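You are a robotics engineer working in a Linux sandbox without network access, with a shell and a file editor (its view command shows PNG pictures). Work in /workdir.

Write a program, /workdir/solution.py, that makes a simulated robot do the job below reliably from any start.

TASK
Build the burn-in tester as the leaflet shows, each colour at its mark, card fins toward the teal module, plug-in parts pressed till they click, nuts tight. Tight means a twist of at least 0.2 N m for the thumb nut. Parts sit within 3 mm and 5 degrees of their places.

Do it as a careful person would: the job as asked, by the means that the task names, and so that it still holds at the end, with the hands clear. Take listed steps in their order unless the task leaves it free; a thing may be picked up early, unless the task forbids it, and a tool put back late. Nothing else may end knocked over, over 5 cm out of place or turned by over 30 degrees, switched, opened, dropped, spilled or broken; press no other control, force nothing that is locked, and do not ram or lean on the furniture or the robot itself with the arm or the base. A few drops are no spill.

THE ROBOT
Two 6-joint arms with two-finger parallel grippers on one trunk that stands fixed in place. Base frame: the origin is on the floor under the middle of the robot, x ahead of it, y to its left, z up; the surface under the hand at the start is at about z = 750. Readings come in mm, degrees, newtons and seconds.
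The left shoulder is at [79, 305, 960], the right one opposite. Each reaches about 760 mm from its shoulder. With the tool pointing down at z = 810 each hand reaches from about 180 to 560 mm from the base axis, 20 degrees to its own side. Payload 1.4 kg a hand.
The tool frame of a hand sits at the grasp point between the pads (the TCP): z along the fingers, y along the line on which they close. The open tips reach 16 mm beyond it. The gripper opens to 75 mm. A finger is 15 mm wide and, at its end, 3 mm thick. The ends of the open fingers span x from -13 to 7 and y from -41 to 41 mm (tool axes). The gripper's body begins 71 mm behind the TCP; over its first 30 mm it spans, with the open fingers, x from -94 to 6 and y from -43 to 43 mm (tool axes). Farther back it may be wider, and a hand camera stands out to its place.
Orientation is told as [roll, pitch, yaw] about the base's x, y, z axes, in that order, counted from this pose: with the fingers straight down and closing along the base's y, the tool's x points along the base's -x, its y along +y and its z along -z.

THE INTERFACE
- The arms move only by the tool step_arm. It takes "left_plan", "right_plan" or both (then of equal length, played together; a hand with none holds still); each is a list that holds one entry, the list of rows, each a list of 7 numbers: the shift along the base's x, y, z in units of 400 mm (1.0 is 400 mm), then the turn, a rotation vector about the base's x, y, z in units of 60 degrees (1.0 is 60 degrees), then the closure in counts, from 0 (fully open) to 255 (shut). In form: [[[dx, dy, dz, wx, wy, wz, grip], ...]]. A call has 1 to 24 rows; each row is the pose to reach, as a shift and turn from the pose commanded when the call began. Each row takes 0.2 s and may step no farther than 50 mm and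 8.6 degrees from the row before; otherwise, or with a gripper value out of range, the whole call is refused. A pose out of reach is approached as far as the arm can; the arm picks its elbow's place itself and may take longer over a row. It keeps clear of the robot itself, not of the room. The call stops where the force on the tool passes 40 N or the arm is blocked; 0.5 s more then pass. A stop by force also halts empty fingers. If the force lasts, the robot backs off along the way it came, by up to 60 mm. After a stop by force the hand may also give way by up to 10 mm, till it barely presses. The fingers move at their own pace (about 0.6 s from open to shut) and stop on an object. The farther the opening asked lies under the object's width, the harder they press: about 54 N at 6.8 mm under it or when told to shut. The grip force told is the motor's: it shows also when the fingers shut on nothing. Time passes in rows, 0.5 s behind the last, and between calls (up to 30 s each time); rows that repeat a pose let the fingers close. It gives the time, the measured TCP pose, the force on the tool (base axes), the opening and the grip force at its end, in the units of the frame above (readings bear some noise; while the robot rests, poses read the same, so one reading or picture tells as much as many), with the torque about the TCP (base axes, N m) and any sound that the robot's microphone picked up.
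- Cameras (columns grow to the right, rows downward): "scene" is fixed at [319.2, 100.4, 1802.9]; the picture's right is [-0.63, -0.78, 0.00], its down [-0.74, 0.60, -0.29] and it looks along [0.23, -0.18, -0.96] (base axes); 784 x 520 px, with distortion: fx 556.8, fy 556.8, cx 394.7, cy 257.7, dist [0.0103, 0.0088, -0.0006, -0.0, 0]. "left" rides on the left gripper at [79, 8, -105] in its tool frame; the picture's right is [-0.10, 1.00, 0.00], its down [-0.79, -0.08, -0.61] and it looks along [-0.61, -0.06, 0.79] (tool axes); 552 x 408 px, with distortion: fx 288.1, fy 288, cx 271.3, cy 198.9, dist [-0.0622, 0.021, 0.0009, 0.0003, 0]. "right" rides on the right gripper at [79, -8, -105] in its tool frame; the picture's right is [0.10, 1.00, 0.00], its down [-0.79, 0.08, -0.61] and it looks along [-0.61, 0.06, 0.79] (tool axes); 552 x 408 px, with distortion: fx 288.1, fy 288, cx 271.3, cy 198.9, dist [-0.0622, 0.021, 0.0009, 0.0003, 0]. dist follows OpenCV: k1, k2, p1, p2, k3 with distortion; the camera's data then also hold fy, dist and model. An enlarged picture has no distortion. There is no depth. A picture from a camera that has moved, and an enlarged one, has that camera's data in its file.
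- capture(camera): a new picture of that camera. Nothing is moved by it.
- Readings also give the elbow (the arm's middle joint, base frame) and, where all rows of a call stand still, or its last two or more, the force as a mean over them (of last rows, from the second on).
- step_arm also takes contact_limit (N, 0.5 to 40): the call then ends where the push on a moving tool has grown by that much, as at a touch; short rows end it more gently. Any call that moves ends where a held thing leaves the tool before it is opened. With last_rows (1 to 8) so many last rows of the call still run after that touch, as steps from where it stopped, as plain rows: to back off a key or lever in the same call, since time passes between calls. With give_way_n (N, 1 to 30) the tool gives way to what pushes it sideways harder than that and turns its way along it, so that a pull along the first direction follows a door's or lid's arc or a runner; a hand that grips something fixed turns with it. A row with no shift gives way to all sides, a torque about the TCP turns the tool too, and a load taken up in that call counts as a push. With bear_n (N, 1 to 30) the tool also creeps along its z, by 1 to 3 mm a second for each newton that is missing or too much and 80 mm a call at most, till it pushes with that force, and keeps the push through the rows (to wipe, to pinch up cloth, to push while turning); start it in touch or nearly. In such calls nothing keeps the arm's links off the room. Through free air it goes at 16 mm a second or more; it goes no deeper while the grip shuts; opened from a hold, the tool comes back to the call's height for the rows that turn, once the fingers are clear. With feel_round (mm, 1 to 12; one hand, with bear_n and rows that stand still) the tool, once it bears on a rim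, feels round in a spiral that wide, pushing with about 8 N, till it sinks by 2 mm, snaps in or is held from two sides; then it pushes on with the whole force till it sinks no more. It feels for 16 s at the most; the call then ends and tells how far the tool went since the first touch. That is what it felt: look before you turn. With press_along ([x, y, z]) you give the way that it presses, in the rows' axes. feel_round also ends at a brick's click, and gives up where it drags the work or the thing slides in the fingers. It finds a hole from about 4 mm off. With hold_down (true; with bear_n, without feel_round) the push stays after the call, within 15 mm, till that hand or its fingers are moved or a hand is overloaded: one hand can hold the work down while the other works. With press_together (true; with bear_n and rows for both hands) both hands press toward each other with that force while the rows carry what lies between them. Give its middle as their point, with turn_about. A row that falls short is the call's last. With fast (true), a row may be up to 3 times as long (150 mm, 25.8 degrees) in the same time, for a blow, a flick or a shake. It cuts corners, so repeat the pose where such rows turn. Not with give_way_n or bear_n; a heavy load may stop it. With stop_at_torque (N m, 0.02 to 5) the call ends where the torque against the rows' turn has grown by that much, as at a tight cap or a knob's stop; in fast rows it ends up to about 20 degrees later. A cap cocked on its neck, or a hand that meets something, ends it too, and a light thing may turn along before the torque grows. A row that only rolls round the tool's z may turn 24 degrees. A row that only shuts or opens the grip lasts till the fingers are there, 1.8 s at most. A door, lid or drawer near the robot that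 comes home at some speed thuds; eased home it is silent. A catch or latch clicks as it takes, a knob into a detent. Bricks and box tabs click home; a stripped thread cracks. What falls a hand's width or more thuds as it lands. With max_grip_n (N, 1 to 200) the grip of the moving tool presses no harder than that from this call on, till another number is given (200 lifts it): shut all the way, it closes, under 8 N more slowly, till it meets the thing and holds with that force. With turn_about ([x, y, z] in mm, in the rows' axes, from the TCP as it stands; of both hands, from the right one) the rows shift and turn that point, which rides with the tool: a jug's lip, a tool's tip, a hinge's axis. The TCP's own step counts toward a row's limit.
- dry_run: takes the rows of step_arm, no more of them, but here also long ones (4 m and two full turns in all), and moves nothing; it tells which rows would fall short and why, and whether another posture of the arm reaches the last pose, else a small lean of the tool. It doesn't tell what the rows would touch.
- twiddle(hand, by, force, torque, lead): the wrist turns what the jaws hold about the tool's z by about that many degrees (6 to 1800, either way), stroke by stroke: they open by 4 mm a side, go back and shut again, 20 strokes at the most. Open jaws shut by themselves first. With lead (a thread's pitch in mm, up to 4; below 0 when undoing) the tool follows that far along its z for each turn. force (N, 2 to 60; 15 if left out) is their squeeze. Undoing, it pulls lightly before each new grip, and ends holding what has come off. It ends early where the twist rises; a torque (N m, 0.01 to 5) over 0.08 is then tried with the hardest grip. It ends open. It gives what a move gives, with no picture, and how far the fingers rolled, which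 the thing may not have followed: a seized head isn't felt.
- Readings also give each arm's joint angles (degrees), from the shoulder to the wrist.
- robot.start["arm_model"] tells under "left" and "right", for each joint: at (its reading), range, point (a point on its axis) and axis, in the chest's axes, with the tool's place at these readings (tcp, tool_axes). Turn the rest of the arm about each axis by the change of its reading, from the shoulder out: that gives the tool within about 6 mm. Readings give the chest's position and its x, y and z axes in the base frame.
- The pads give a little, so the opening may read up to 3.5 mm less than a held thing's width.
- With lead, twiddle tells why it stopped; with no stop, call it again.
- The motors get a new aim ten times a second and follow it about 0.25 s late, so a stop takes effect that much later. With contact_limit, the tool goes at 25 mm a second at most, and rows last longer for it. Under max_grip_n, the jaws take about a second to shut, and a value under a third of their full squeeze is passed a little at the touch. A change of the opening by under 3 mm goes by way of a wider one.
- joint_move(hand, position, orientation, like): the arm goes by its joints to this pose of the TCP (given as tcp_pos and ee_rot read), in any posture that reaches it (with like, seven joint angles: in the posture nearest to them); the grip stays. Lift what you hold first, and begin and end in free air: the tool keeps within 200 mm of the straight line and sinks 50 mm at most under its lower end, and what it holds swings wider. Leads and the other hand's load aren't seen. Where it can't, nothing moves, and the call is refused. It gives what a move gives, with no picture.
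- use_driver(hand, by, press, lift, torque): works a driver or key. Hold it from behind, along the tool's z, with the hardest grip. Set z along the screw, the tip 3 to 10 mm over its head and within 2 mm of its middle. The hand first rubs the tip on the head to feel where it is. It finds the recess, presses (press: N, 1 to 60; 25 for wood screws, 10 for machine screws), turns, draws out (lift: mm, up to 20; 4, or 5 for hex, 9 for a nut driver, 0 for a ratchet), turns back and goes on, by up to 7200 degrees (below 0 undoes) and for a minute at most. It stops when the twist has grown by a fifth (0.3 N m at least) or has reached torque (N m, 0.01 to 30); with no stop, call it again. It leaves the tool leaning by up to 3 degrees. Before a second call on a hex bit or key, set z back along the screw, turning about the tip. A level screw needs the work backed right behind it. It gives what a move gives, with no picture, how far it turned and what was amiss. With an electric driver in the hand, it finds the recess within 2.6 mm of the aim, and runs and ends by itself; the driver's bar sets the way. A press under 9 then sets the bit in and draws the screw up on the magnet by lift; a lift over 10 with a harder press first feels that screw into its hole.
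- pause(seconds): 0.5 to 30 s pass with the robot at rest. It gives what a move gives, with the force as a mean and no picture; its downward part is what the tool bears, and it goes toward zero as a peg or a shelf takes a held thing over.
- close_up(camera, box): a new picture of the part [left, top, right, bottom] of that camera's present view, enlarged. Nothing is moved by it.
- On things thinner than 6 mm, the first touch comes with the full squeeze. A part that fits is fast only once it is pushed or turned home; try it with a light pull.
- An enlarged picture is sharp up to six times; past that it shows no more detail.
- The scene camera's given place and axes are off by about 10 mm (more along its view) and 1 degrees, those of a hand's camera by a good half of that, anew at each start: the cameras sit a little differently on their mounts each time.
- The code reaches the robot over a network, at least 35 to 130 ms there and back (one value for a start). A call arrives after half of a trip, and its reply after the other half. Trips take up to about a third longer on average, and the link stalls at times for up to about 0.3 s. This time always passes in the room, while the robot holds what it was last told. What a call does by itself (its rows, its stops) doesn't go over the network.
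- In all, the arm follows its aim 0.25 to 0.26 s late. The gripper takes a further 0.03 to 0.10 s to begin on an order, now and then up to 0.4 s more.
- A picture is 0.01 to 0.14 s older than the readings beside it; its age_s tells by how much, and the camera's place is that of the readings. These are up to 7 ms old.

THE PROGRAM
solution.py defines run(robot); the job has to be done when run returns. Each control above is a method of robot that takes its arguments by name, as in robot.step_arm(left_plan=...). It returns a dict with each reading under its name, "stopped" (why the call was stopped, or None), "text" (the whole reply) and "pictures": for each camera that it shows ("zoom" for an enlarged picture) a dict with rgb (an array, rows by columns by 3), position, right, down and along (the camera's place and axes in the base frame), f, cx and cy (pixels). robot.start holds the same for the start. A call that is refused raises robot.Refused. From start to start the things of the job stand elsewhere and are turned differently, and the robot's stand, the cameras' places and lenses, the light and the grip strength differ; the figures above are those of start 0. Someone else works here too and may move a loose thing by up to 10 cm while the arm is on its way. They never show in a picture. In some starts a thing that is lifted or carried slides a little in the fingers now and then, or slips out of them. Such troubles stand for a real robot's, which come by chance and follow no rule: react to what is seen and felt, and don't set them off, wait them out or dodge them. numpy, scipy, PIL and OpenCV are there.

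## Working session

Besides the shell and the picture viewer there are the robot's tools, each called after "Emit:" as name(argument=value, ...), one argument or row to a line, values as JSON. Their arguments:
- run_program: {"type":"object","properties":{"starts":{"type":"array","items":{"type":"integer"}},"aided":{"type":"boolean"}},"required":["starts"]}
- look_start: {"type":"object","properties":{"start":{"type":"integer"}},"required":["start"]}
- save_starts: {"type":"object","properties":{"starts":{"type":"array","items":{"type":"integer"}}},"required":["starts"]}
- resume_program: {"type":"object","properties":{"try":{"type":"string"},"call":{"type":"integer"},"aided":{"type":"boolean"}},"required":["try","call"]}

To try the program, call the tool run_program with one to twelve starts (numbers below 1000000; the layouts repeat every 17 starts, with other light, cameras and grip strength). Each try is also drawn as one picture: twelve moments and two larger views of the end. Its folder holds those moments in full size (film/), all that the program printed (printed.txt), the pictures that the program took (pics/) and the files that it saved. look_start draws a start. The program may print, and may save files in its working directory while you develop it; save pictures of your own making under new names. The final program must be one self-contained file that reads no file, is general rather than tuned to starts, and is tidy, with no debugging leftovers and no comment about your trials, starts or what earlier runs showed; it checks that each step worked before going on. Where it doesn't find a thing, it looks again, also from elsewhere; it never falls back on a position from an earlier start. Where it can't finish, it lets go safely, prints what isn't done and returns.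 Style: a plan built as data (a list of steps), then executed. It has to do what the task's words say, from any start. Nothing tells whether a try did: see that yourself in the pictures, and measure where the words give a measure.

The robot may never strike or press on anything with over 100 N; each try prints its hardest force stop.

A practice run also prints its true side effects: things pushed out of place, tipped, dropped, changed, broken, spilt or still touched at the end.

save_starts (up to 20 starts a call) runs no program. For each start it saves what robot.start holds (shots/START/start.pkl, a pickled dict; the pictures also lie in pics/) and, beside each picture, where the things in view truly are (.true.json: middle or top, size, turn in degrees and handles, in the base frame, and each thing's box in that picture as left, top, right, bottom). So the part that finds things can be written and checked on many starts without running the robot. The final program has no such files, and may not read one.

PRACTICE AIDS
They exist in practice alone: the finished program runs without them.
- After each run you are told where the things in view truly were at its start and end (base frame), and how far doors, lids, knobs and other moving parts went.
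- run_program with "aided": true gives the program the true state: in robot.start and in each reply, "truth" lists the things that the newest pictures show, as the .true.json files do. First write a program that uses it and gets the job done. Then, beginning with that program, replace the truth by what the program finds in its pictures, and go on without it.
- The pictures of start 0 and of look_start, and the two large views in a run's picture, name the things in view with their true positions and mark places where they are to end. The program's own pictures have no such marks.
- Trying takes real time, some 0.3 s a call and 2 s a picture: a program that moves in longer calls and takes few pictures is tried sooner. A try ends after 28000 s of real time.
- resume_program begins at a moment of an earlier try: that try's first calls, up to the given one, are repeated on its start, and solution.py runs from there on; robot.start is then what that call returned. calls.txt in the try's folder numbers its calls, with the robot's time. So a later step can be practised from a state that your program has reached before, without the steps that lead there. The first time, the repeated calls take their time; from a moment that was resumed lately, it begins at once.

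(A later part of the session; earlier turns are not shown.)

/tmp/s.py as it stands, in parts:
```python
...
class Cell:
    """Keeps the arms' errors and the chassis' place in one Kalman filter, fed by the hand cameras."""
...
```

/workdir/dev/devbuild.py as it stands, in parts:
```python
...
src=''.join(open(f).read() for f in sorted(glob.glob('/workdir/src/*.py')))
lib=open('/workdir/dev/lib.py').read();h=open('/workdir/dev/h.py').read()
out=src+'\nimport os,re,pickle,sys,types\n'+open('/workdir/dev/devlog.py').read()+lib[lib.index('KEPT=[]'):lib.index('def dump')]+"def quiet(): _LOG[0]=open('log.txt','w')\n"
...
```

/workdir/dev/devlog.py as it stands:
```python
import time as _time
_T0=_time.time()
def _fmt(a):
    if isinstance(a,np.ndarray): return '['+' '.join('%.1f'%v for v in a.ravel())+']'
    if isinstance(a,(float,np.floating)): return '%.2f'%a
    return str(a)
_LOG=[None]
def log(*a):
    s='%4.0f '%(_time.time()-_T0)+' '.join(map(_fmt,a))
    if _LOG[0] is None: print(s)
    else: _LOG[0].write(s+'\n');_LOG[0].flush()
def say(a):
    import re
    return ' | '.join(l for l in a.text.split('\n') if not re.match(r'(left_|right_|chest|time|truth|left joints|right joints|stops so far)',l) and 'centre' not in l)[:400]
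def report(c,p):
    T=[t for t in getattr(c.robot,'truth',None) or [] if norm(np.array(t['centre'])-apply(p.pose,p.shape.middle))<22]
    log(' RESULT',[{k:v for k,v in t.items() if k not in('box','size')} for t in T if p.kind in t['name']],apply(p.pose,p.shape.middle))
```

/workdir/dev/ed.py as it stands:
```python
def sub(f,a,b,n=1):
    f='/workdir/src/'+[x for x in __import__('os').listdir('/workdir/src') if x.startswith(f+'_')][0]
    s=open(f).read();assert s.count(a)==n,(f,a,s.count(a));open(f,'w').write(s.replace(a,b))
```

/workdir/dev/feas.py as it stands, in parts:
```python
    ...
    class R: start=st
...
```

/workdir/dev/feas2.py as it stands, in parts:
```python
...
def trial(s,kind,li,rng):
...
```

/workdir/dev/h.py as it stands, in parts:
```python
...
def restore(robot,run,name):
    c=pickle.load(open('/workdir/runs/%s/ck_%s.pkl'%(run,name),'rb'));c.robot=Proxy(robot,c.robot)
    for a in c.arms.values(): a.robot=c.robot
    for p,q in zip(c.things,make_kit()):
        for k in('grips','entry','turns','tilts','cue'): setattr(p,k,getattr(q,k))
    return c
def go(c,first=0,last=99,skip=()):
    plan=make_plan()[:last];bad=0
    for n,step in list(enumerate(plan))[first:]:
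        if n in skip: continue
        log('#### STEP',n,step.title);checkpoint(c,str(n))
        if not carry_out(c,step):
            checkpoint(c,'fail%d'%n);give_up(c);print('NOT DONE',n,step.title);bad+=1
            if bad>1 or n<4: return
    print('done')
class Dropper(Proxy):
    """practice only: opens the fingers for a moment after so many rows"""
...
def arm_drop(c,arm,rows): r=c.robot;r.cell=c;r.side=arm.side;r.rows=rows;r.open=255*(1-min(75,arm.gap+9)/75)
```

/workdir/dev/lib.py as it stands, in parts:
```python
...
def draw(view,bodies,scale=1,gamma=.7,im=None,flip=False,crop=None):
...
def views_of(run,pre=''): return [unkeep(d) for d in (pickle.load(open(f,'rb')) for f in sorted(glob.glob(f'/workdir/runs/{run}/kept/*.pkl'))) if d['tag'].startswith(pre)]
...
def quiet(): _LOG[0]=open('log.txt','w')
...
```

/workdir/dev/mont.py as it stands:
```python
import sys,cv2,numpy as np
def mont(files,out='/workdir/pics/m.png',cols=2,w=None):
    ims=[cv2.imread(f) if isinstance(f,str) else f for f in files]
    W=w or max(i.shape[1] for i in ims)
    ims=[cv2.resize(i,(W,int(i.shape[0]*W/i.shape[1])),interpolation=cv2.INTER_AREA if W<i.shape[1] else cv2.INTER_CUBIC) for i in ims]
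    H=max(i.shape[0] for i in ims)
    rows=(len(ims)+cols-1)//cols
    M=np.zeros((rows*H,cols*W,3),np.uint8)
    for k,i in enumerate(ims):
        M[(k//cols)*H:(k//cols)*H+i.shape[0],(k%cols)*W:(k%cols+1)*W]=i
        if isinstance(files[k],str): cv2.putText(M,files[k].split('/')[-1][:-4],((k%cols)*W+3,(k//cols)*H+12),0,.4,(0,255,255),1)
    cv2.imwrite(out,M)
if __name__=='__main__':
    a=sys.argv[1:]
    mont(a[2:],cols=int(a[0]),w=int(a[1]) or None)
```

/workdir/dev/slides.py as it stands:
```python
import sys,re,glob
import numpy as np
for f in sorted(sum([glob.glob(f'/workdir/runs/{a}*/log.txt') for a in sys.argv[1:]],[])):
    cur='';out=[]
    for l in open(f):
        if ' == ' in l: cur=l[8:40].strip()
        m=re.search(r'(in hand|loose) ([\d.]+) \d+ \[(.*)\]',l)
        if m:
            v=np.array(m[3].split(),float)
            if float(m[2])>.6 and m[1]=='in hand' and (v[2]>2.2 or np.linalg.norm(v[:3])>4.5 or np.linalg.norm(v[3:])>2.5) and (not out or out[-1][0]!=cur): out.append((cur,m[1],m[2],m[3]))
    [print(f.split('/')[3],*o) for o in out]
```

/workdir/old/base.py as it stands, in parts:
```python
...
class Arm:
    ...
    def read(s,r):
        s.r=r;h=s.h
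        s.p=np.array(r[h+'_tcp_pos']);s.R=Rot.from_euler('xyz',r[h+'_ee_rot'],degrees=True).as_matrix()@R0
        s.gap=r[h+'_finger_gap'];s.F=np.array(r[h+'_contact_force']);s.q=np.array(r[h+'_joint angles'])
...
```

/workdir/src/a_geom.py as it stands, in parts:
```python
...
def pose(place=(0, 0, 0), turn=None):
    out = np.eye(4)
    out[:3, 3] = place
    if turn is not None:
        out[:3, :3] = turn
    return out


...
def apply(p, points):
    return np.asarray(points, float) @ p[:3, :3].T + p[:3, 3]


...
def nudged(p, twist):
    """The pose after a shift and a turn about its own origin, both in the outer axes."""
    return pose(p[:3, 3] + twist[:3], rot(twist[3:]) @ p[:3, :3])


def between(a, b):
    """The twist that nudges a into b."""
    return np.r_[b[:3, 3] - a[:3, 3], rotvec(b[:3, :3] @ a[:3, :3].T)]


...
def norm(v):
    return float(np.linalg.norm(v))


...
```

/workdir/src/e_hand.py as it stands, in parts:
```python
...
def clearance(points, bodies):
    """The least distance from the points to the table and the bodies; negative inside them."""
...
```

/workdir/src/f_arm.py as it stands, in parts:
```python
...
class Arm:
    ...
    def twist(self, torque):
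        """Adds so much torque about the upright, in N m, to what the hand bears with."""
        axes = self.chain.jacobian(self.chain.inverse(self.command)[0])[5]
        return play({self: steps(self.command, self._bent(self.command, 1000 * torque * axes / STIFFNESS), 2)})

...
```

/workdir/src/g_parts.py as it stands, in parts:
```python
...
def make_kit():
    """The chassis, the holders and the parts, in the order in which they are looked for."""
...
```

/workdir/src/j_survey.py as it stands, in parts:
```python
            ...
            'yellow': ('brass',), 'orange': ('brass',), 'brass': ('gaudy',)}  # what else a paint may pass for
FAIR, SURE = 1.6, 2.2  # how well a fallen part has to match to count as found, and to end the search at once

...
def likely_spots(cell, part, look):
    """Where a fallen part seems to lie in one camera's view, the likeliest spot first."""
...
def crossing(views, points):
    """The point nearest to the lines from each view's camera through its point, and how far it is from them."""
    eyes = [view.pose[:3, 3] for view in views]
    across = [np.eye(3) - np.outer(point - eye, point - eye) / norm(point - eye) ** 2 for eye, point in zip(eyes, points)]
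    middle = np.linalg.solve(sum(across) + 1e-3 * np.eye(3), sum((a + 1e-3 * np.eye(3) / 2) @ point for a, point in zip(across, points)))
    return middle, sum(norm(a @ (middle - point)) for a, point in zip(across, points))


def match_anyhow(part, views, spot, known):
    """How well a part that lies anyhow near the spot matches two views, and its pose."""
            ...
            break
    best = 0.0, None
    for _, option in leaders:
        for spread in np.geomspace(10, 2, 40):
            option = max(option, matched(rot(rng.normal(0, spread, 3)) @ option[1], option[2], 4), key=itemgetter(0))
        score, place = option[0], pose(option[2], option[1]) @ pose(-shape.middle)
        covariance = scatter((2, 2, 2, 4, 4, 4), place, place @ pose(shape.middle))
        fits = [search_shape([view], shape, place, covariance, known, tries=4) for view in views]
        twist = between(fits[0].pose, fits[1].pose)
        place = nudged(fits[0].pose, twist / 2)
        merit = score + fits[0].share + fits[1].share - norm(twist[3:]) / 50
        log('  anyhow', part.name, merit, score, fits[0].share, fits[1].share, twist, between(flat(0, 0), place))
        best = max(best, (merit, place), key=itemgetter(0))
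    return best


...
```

```bash
cd /workdir; dev/py /workdir/dev/slides.py 029 030 031 | cut -c1-120; for s in 38 40; do grep -n -B14 -A1 "slipped" runs/031_start$s/log.txt | cut -c1-130; done; sed -n 546,551p runs/031_start38/trace.txt | cut -c1-260
```

```text
029_start18 fan left 60 24 8.39 in hand 0.83 3.0 -0.5 6.0 0.4 0.4 -0.2
029_start19 relay right 28 12 0.00 in hand 0.76 2.0 0.0 -4.1 -0.1 0.4 0.5
029_start20 grey module right 30 24 6.00 in hand 0.96 1.7 -0.1 3.0 -0.1 -1.3 0.1
029_start21 white card left 11.70 12 0.00 in hand 0.82 1.7 1.7 -4.8 -0.9 -1.1 0.2
029_start22 relay right 28 12 0.00 in hand 0.94 1.7 -0.2 -4.7 0.1 -0.8 0.1
029_start22 purple fuse right 18.80 18 34.3 in hand 0.95 2.4 -0.3 -4.9 0.1 -1.2 -0.3
029_start23 white card left 11.70 18 3.07 in hand 0.95 1.7 1.2 -5.7 -0.7 -0.9 0.1
030_start24 fan left 60 40 18.92 in hand 0.82 1.7 0.9 -1.1 -1.5 2.4 -0.3
030_start24 yellow card left 11.70 12 0.00 in hand 0.61 0.1 3.2 -0.6 -2.9 -0.3 1.5
030_start24 red card left 11.70 12 12.19 in hand 0.63 -0.8 1.8 -0.2 -1.9 -0.2 2.2
030_start25 relay right 28 18 3.00 in hand 0.98 2.0 -0.6 -4.2 0.3 1.1 -1.1
030_start25 orange card left 11.70 30 21.34 in hand 0.94 -0.2 1.8 3.7 -1.3 0.2 0.8
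030_start26 orange card left 11.70 30 20.62 in hand 0.96 -1.3 -0.0 2.6 0.2 0.2 0.4
030_start26 white card left 11.70 21 4.82 in hand 0.68 2.7 0.6 -7.4 -0.1 -1.5 0.6
030_start26 orange fuse right 18.80 18 34.3 in hand 0.91 1.8 -0.2 -4.4 0.2 -0.3 -0.4
030_start26 bar right 22 0 10.20 in hand 0.99 -0.2 0.1 2.7 0.0 -1.2 0.1
030_start28 white card left 11.70 18 3.00 in hand 0.97 1.2 1.5 -5.5 -1.2 -0.7 -0.0
030_start29 white card left 11.70 24 8.19 in hand 0.90 2.2 -0.6 3.7 0.8 0.4 -0.2
030_start29 orange fuse right 18.80 18 34.3 in hand 0.93 0.6 0.1 -5.0 -0.4 0.4 0.4
030_start30 relay right 28 18 3.00 in hand 1.00 -0.3 0.2 2.7 -0.3 -1.2 -0.1
030_start30 fan left 60 40 14.00 in hand 1.00 2.4 -0.3 3.3 0.2 -0.7 -0.2
030_start30 fan left 60 40 20.18 in hand 0.90 6.3 0.1 5.3 -0.1 -0.4 0.0
030_start30 orange card left 11.70 35 25.04 in hand 0.84 -2.0 0.1 2.8 0.1 0.0 0.5
030_start30 white card left 11.70 24 7.28 in hand 0.92 1.4 1.8 -6.1 -1.2 -0.7 0.4
030_start31 white card left 11.70 21 4.70 in hand 0.84 0.9 1.2 -5.4 -0.7 -0.3 0.1
030_start31 nut left 24.50 0 6.00 in hand 0.68 0.3 -0.1 6.6 -0.1 1.0 -0.0
030_start33 fan left 60 44 24.93 in hand 0.74 2.0 1.1 -3.2 -2.3 2.7 -0.3
030_start33 white card left 11.70 21 4.81 in hand 0.90 -0.0 1.4 -4.6 -0.8 -2.4 0.4
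030_start35 white card left 11.70 12 0.20 in hand 0.62 -0.3 1.1 -1.2 -1.3 -0.9 2.9
030_start35 green card left 11.70 12 0.00 in hand 0.84 -0.2 0.2 -0.5 0.2 -0.4 3.3
030_start35 bar right 22 0 31.62 in hand 0.94 2.2 0.1 4.4 0.0 -0.8 0.0
030_start37 fan left 60 40 28.87 in hand 0.74 1.9 0.2 -1.5 -2.3 1.1 -2.7
031_start40 teal module right 30 21 6.06 in hand 0.99 0.7 -0.0 3.5 -0.2 1.3 0.1
031_start40 fan left 60 48 38.84 in hand 0.89 5.4 0.4 6.1 0.0 0.0 0.5
031_start40 green card left 11.70 12 0.00 in hand 0.62 0.9 0.2 -0.7 -0.3 0.6 3.7
031_start41 orange card left 11.70 21 17.14 in hand 0.92 0.6 0.2 2.6 -0.1 0.1 0.2
031_start42 fan left 60 40 14.00 in hand 0.99 1.7 0.4 2.3 -0.3 -0.1 0.2
031_start46 orange card left 11.70 35 26.25 in hand 0.99 1.9 0.1 3.6 -0.4 -0.3 -0.2
031_start46 bar right 22 0 10.20 in hand 0.94 0.4 -0.0 2.3 0.1 -0.4 -0.1
031_start47 yellow card left 11.70 12 0.44 in hand 0.89 0.6 0.3 2.6 -0.5 -0.1 -0.3
031_start48 relay right 28 12 0.00 in hand 0.66 3.6 -0.4 9.0 0.2 0.2 -0.4
668-1402 right chassis 0.78 427 [0.4 -0.1 -0.1 0.2 0.0 -0.1] 0.94
669-1402  SEATED purple fuse 0.93 [-1.1 -0.0 0.2 0.1 1.4 0.4]
670-1402  RESULT [] [342.2 26.7 773.6]
671-1402 #### STEP 20 fit bar 1 of 1
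672-1402 CHECKPOINT 20 542
673-1410 == stage bar right 0 -21 [560.0 -130.0 0.0 0.0 0.0 180.0]
674-1419   miss right [-2.6 -1.1 -2.2 -0.0 0.5 0.2] [1.5 -0.1 2.5 0.2 -0.3 -0.0]
675-1420 inspect bar right 0.81 310 [2.5 -0.2 1.8 -0.0 -0.5 0.2]
676-1421   miss right [-1.5 0.5 -1.6 0.0 0.2 -0.1] [-0.1 -0.8 1.2 0.2 -0.0 0.1]
677-1422   miss right [-0.4 -0.4 1.7 -0.2 -0.1 0.1] [-1.0 -0.5 0.2 0.3 0.1 0.0]
678-1423  at [0.8 -1.2 1.8 0.3 -0.2 -0.2] [7.4 1.6 -0.5]
679-1424  gripped [1.0 -1.2 1.4 0.2 0.0 -0.2] 22.80
680-1428   miss right [1.7 2.7 1.6 -0.1 -0.5 0.2] [-1.2 -0.7 1.2 0.1 0.0 0.1]
681-1428  lifted 0.00
682:1428 TROUBLE fit bar 1 of 1 the bar slipped out of the fingers
683-1432   resync right [1.8 1.2 5.6 0.1 -0.9 -0.1] [-0.2 0.9 2.2 0.1 -0.2 0.2]
696-1499   miss right [0.3 0.2 -0.8 0.3 -0.1 -0.2] [-1.0 0.4 -2.0 0.1 0.1 -0.1]
697-1502 right chassis 0.94 572 [-0.3 1.7 0.6 0.2 -0.1 0.3] 3.25
698-1502  SEATED purple fuse 1.00 [0.0 -0.3 0.9 -0.1 -1.9 -0.3]
699-1502  RESULT [] [335.4 9.4 773.6]
700-1502 #### STEP 20 fit bar 1 of 1
701-1502 CHECKPOINT 20 575
702-1507 == stage bar right 0 -19 [530.0 -70.0 0.0 0.0 0.0 180.0]
703-1517   miss right [1.0 -2.2 -2.5 -0.5 0.3 0.0] [-0.8 0.6 -2.4 0.3 0.0 -0.2]
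704-1518 inspect bar right 0.93 314 [2.3 -5.2 0.1 -0.1 -0.1 -0.2]
705-1519   resync right [-2.9 -0.9 -0.8 -0.1 0.3 -0.1] [-0.2 -0.7 -3.9 -0.0 0.2 -0.2]
706-1520   miss right [0.3 1.8 0.3 0.1 -0.1 0.1] [0.0 0.0 0.0 0.0 0.0 0.0]
707-1521  at [-0.0 -0.5 1.5 -0.1 -0.1 0.0] [-4.7 -0.2 1.8]
708-1523  gripped [2.1 -0.8 2.1 -0.1 -0.6 -0.1] 22.70
709-1526  lifted 0.00
710:1526 TROUBLE fit bar 1 of 1 the bar slipped out of the fingers
711-1530   resync right [1.7 0.8 5.2 -0.1 -0.9 0.1] [0.0 0.0 0.0 0.0 0.0 0.0]
546 step_arm {'right_plan': '2 rows to [2.4, 0.2, -10.4, 0.1, 0.1, -0.3, 153.0]'} -> t789.4 [650.5, -303.1, 793.3] [-22.6, -4.4, 83.6] F[1.4, 1.1, 1.6] T[0.05, 0.11, 0.06] g30.3/0.0 
547 step_arm {'right_plan': '3 rows to [6.9, -1.5, -17.5, -0.4, -0.1, 0.3, 153.0]'} -> t790.7 [658.0, -305.2, 778.1] [-22.9, -4.5, 83.6] F[7.4, 1.6, -0.5] T[-0.02, 0.1, -0.08] g30.3/0.0 
548 step_arm {'right_plan': '1 rows to [0.0, 0.0, 0.0, 0.0, 0.0, 0.0, 255.0]', 'max_grip_n': 200} -> t791.7 [658.2, -305.2, 777.7] [-22.7, -4.4, 83.6] F[3.0, 0.5, 1.0] T[0.01, 0.1, -0.04] g22.8/58.0 
549 step_arm {'right_plan': '5 rows to [1.0, -1.4, 35.8, 0.2, -0.2, -0.1, 255.0]'} -> t793.4 [652.7, -306.0, 798.7] [-21.2, -4.1, 83.6] F[2.7, 0.6, -2.1] T[-0.02, 0.01, -0.02] g22.8/58.3 
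550 step_arm {'right_plan': '4 rows to [-70.7, 3.9, -2.6, -0.1, 0.1, -0.2, 255.0]'} -> t794.9 [586.9, -306.6, 804.2] [-22.2, -4.5, 83.4] F[10.4, -0.6, -2.1] T[-0.06, 0.12, 0.01] g0.0/41.5 
551 step_arm {'left_plan': '3 rows to [1.8, 0.9, 1.0, 0.3, -0.1, 0.1, 191.4]'} -> t795.7 [203.0, 405.5, 961.3] [1.5, -2.0, 10.9] F[-0.1, -0.6, -0.6] T[-0.01, 0.0, 0.03] g19.1/0.1 stopped in row 1 (right hand): the held thing left the tool; the commanded pose i
```

```bash
cd /workdir; cat > dev/w4.py <<'E'
from feas2 import *
rng=np.random.default_rng(int(sys.argv[1]));kind=sys.argv[2]
for li in (3,3,3,1,1,2): trial(int(rng.integers(17)),kind,li,rng)
E
(timeout 400 dev/py /workdir/dev/w4.py 0 module > /tmp/a.txt 2>&1 &) ; timeout 400 dev/py /workdir/dev/w4.py 1 relay; sleep 45; cat /tmp/a.txt
```

```text
8 relay lie3 at 559,-388 y28: [r28/-166@380,-310 up00-1][r21/-130@358,-324 up010][r21/-42@380,-310 up001]r21/6$3 12s
7 relay lie3 at 488,-208 y-124: [r21/-130@444,-294 up010][r21/-42@440,-310 up001]r28/12$0 5s
15 relay lie3 at 590,-392 y84: [r28/-160@380,-310 up00-1][r21/-130@338,-351 up010][r21/54@380,110 up001]l28/12$0 12s
1 relay lie1 at 476,-299 y30: [r21/-42@440,-310 up001]r28/12$0 2s
16 relay lie1 at 542,-350 y76: [r21/-42@350,110 up001]r28/18$3 4s
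15 relay lie2 at 521,-325 y-57: [r28/-90@391,-321 up-100][r28/-42@380,110 up001]l28/12$0 9s
14 module lie3 at 563,-221 y-157: [r30/-158@350,-310 up00-1][r30/-136@323,-292 up-100][l30/-40@350,140 up001]l30/30$23 18s
11 module lie3 at 558,-196 y-45: [r30/-136@356,-291 up-100][r30/-40@350,170 up001]l30/24$6 9s
0 module lie3 at 526,-154 y99: [r52/-180@380,-310 up00-1][r30/-136@560,-82 up-100][l30/-34@380,140 up001]r52/40$26 16s
6 module lie1 at 529,-102 y-148: [r52/114@320,127 up010]l52/54$36 5s
12 module lie1 at 507,-320 y-107: [r52/-84@302,113 up010]l52/54$36 4s
15 module lie2 at 510,-261 y161: [r30/80@386,-321 up-100][r30/-40@380,-310 up001]r30/21$6 7s
```

```bash
cd /workdir; cat > dev/w5.py <<'E'
from h import *
import lib
lib.keep=lambda *a,**k:None
ims=[]
for s,n in((22,0),(22,3),(22,4),(25,4),(19,5)):
    H=views_of('032_start%d'%s,'hand')[n];N=views_of('032_start%d'%s,'dropped')[n];d=H.d
    part=next(t for t in make_kit() if t.name==d['name']);part.astray=True;part.traces=[d['at'][:2,3]]
    class C: bodies=lambda *a:d['others']
    sp=likely_spots(C,part,lambda p=None:N)
    t=time.time();m,p=match_anyhow(part,[H,N],sp[0] if s!=19 else sp[1],d['others']);print(s,d['name'],m,time.time()-t)
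    ims.append(draw(H,[(part.shape,p)]))
mont(ims,cols=3,w=500)
E
dev/py /workdir/dev/w5.py | cut -c1-160
```

```text
   2  spots fan 0.53 [544.5 42.4 762.5] 0.16 [548.2 -92.4 785.0] 0.22 [510.6 0.3 785.0] 0.15 [633.6 158.0 762.5]
   4   anyhow fan 3.21 1.50 0.99 1.00 [-0.3 3.5 0.2 -0.6 -14.1 0.6] [545.4 10.7 7.8 -72.9 63.9 64.7]
   5   anyhow fan 3.20 1.45 0.99 1.00 [-0.2 4.0 -0.6 2.5 -12.1 1.3] [545.4 11.0 7.4 -71.6 63.3 66.5]
   5   anyhow fan 2.83 1.36 0.77 0.79 [-0.4 2.4 -2.1 -3.9 -0.4 -1.5] [526.9 40.3 -2.8 -1.4 -18.8 0.4]
   6   anyhow fan 2.80 1.38 0.61 1.00 [0.3 1.2 -0.6 -8.3 -3.1 -2.3] [520.7 39.8 -6.1 74.7 3.4 162.8]
   6   anyhow fan 3.01 1.38 0.78 1.00 [6.4 5.0 7.1 6.5 -3.1 2.3] [511.9 41.2 1.2 2.1 70.1 3.5]
   6   anyhow fan 2.87 1.39 0.77 0.84 [-1.1 0.9 -3.0 -5.7 0.2 -1.9] [526.8 39.6 -3.5 28.8 -3.7 -177.3]
22 fan 3.2146321078645808 4.772246599197388
   9  spots relay 0.63 [555.4 -163.2 771.5] 0.24 [573.2 -90.2 771.5] 0.19 [552.4 -461.6 765.4] 0.25 [484.5 -100.7 768.9]
  12   anyhow relay 2.73 1.49 0.58 0.76 [4.1 4.7 -4.4 0.9 -4.7 1.0] [562.2 -166.7 -13.3 1.7 -14.2 118.6]
  12   anyhow relay 2.72 1.49 0.58 0.76 [4.0 4.3 -5.3 0.1 -5.0 0.8] [563.1 -167.2 -14.9 12.4 1.4 -60.9]
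  12   anyhow relay 2.85 1.50 0.98 0.96 [2.6 2.9 -4.4 -24.4 15.4 -6.0] [577.1 -163.5 5.5 97.2 5.4 -123.7]
  12   anyhow relay 2.74 1.49 0.99 0.98 [1.1 2.7 -6.7 -25.6 25.0 -6.4] [576.2 -163.3 5.0 93.9 7.7 -126.6]
  12   anyhow relay 2.65 1.44 0.51 0.90 [-1.4 2.4 1.4 -3.0 8.8 -3.9] [562.1 -179.0 -10.7 -33.5 7.5 16.2]
  13   anyhow relay 2.86 1.47 0.81 0.92 [3.6 4.5 -2.8 -2.7 5.9 -15.9] [567.3 -162.6 -11.9 29.1 -6.4 -43.0]
22 relay 2.858553552912441 3.9834814071655273
  14  spots teal module 0.64 [555.3 -257.8 769.9] 0.16 [480.8 -103.7 769.9] 0.04 [274.3 -180.6 767.8] 0.07 [817.3 -156.3 781.1]
  17   anyhow teal module 2.41 1.42 0.54 0.78 [3.2 -1.3 -6.3 -12.3 8.4 5.8] [562.6 -255.4 -12.8 71.3 -47.9 63.6]
  17   anyhow teal module 3.19 1.44 0.97 0.96 [6.2 -1.1 -16.4 -7.8 -3.3 1.3] [560.0 -253.1 -2.7 84.0 1.3 5.1]
  18   anyhow teal module 2.07 1.39 0.44 0.74 [-3.1 0.1 -3.3 12.1 19.3 10.5] [569.7 -259.6 -27.2 66.8 -27.0 37.3]
  18   anyhow teal module 3.27 1.41 0.97 0.96 [5.5 0.6 -15.8 -0.7 -2.8 2.2] [559.7 -252.2 -2.5 87.7 1.7 5.4]
  18   anyhow teal module 2.15 1.26 0.45 0.73 [2.2 -6.0 -7.0 12.9 6.4 0.9] [564.3 -283.1 5.7 -118.2 -24.2 -27.4]
  18   anyhow teal module 2.45 1.26 0.65 0.81 [-1.3 3.0 0.2 -10.7 -6.0 6.2] [566.3 -280.3 -6.4 -76.0 -15.4 1.1]
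22 teal module 3.2656032947747047 4.072472095489502
  20  spots teal module 0.23 [266.4 -194.1 767.8] 0.22 [482.1 -159.7 781.1] 0.10 [307.3 -112.2 781.1]
  24   anyhow teal module 0.58 0.58 0.21 0.33 [-2.9 14.3 -5.2 -2.7 -9.7 25.0] [292.6 -194.4 37.1 67.9 -88.0 109.6]
  25   anyhow teal module 0.67 0.59 0.16 0.24 [6.2 9.2 -5.4 -14.4 -0.5 7.4] [321.9 -203.3 8.3 9.3 -85.9 108.2]
  25   anyhow teal module 0.74 0.58 0.15 0.25 [8.8 1.2 -1.3 -4.8 10.5 -2.2] [318.1 -206.9 9.1 28.6 -48.3 88.8]
  25   anyhow teal module 0.57 0.58 0.26 0.23 [-3.8 11.3 -8.6 -23.6 -3.3 6.9] [314.0 -198.5 21.4 69.4 51.8 -104.0]
  26   anyhow teal module 0.84 0.55 0.34 0.21 [4.6 3.4 -9.2 -6.1 1.1 -11.2] [319.6 -210.8 39.5 -24.8 -111.2 50.4]
  26   anyhow teal module 0.53 0.55 0.00 0.36 [-16.2 -4.4 -0.8 0.6 17.4 8.1] [285.9 -238.3 8.0 13.9 72.3 16.4]
25 teal module 0.839525299653844 5.927940130233765
  27  spots nut 0.24 [736.0 -176.1 762.0] 0.23 [670.3 -381.5 767.6] 0.18 [415.1 88.8 767.6] 0.16 [652.6 -482.7 767.6]
  29   anyhow nut 1.04 0.47 0.00 0.64 [9.5 -0.3 3.6 -0.4 -1.1 3.3] [696.8 -406.3 -22.4 -120.1 8.5 118.0]
  29   anyhow nut 0.80 0.42 0.00 0.54 [-3.1 -0.2 -1.9 -3.1 6.5 -3.7] [689.8 -398.1 -20.0 102.3 7.0 -116.0]
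  29   anyhow nut 0.78 0.44 0.00 0.37 [-2.7 2.7 -2.7 -0.9 1.1 0.1] [689.7 -402.1 -19.8 -42.6 -133.6 49.7]
  29   anyhow nut 0.73 0.46 0.00 0.50 [1.8 0.7 1.5 3.3 4.4 -9.8] [677.2 -405.5 -25.8 13.5 68.8 29.5]
  30   anyhow nut 0.70 0.46 0.00 0.41 [-2.9 1.6 -0.7 -3.1 -4.8 6.5] [691.1 -408.0 -25.5 -128.7 -80.0 76.2]
  30   anyhow nut 0.67 0.38 0.00 0.37 [-4.7 2.0 -2.6 0.8 2.7 2.9] [676.5 -377.8 -10.7 45.5 24.5 -26.6]
19 nut 1.0448264502699829 2.267862558364868
```

```bash
cd /workdir; cat > dev/e.py <<'E'
from ed import sub
sub('j','''        twist = between(fits[0].pose, fits[1].pose)
        place = nudged(fits[0].pose, twist / 2)
        merit = score + fits[0].share + fits[1].share - norm(twist[3:]) / 50
''','''        twist = between(fits[0].pose, fits[1].pose)
        middle = crossing(views, [apply(fit.pose, shape.middle) for fit in fits])[0]
        place = pose(middle, rot(twist[3:] / 2) @ fits[0].pose[:3, :3]) @ pose(-shape.middle)
        unsupported = abs(clearance(apply(place, shape.points), known))
        merit = score + fits[0].share + fits[1].share - norm(twist[3:]) / 50 - min(0.5, max(0.0, unsupported - 2) / 10)
''')
sub('j',"FAIR, SURE = 1.6, 2.2","FAIR, SURE = 1.6, 2.3")
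s=open('/workdir/dev/h.py').read()
s=s.replace("def go(c,first=0,last=99,skip=()):","def go(c,first=0,last=99,skip=(),most=1):").replace("bad>1 or","bad>most or")
s=s.replace("for k in('grips','entry','turns','tilts','cue'): setattr(p,k,getattr(q,k))","for k in('grips','entry','turns','tilts','cue','lies','rescues','twins','core','loose'): setattr(p,k,getattr(q,k))\n        for k in('astray','traces','misses'): p.__dict__.setdefault(k,getattr(q,k))")
s+='''def drop_plan(c,wanted):
    """wanted: {(kind, nth pick of the kind): rows after the grip}"""
    old=lib.take_hold;count={}
    def take(cell,thing,grasp):
        old(cell,thing,grasp);n=count[thing.kind]=count.get(thing.kind,0)+1
        if (thing.kind,n) in wanted: arm_drop(cell,grasp.arm,wanted[thing.kind,n])
    lib.take_hold=take
'''
open('/workdir/dev/h.py','w').write(s)
E
dev/py /workdir/dev/e.py
cat > solution.py <<'E'
import sys;sys.path.insert(0,'/workdir/dev')
from h import *
def run(robot):
    quiet();c=Cell(Dropper(robot));rng=np.random.default_rng(int(robot.start['right_tcp_pos'][0]*10));R=lambda a,b:int(rng.integers(a,b))
    drop_plan(c,{(('module','relay')[R(0,2)],R(1,3)):R(4,18),('fan',R(1,3)):R(4,18),('bar',R(1,3)):R(5,16),('nut',1):R(4,18)})
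    go(c,0,22,skip=range(10,20),most=5)
E
```

```text
(no output)
```

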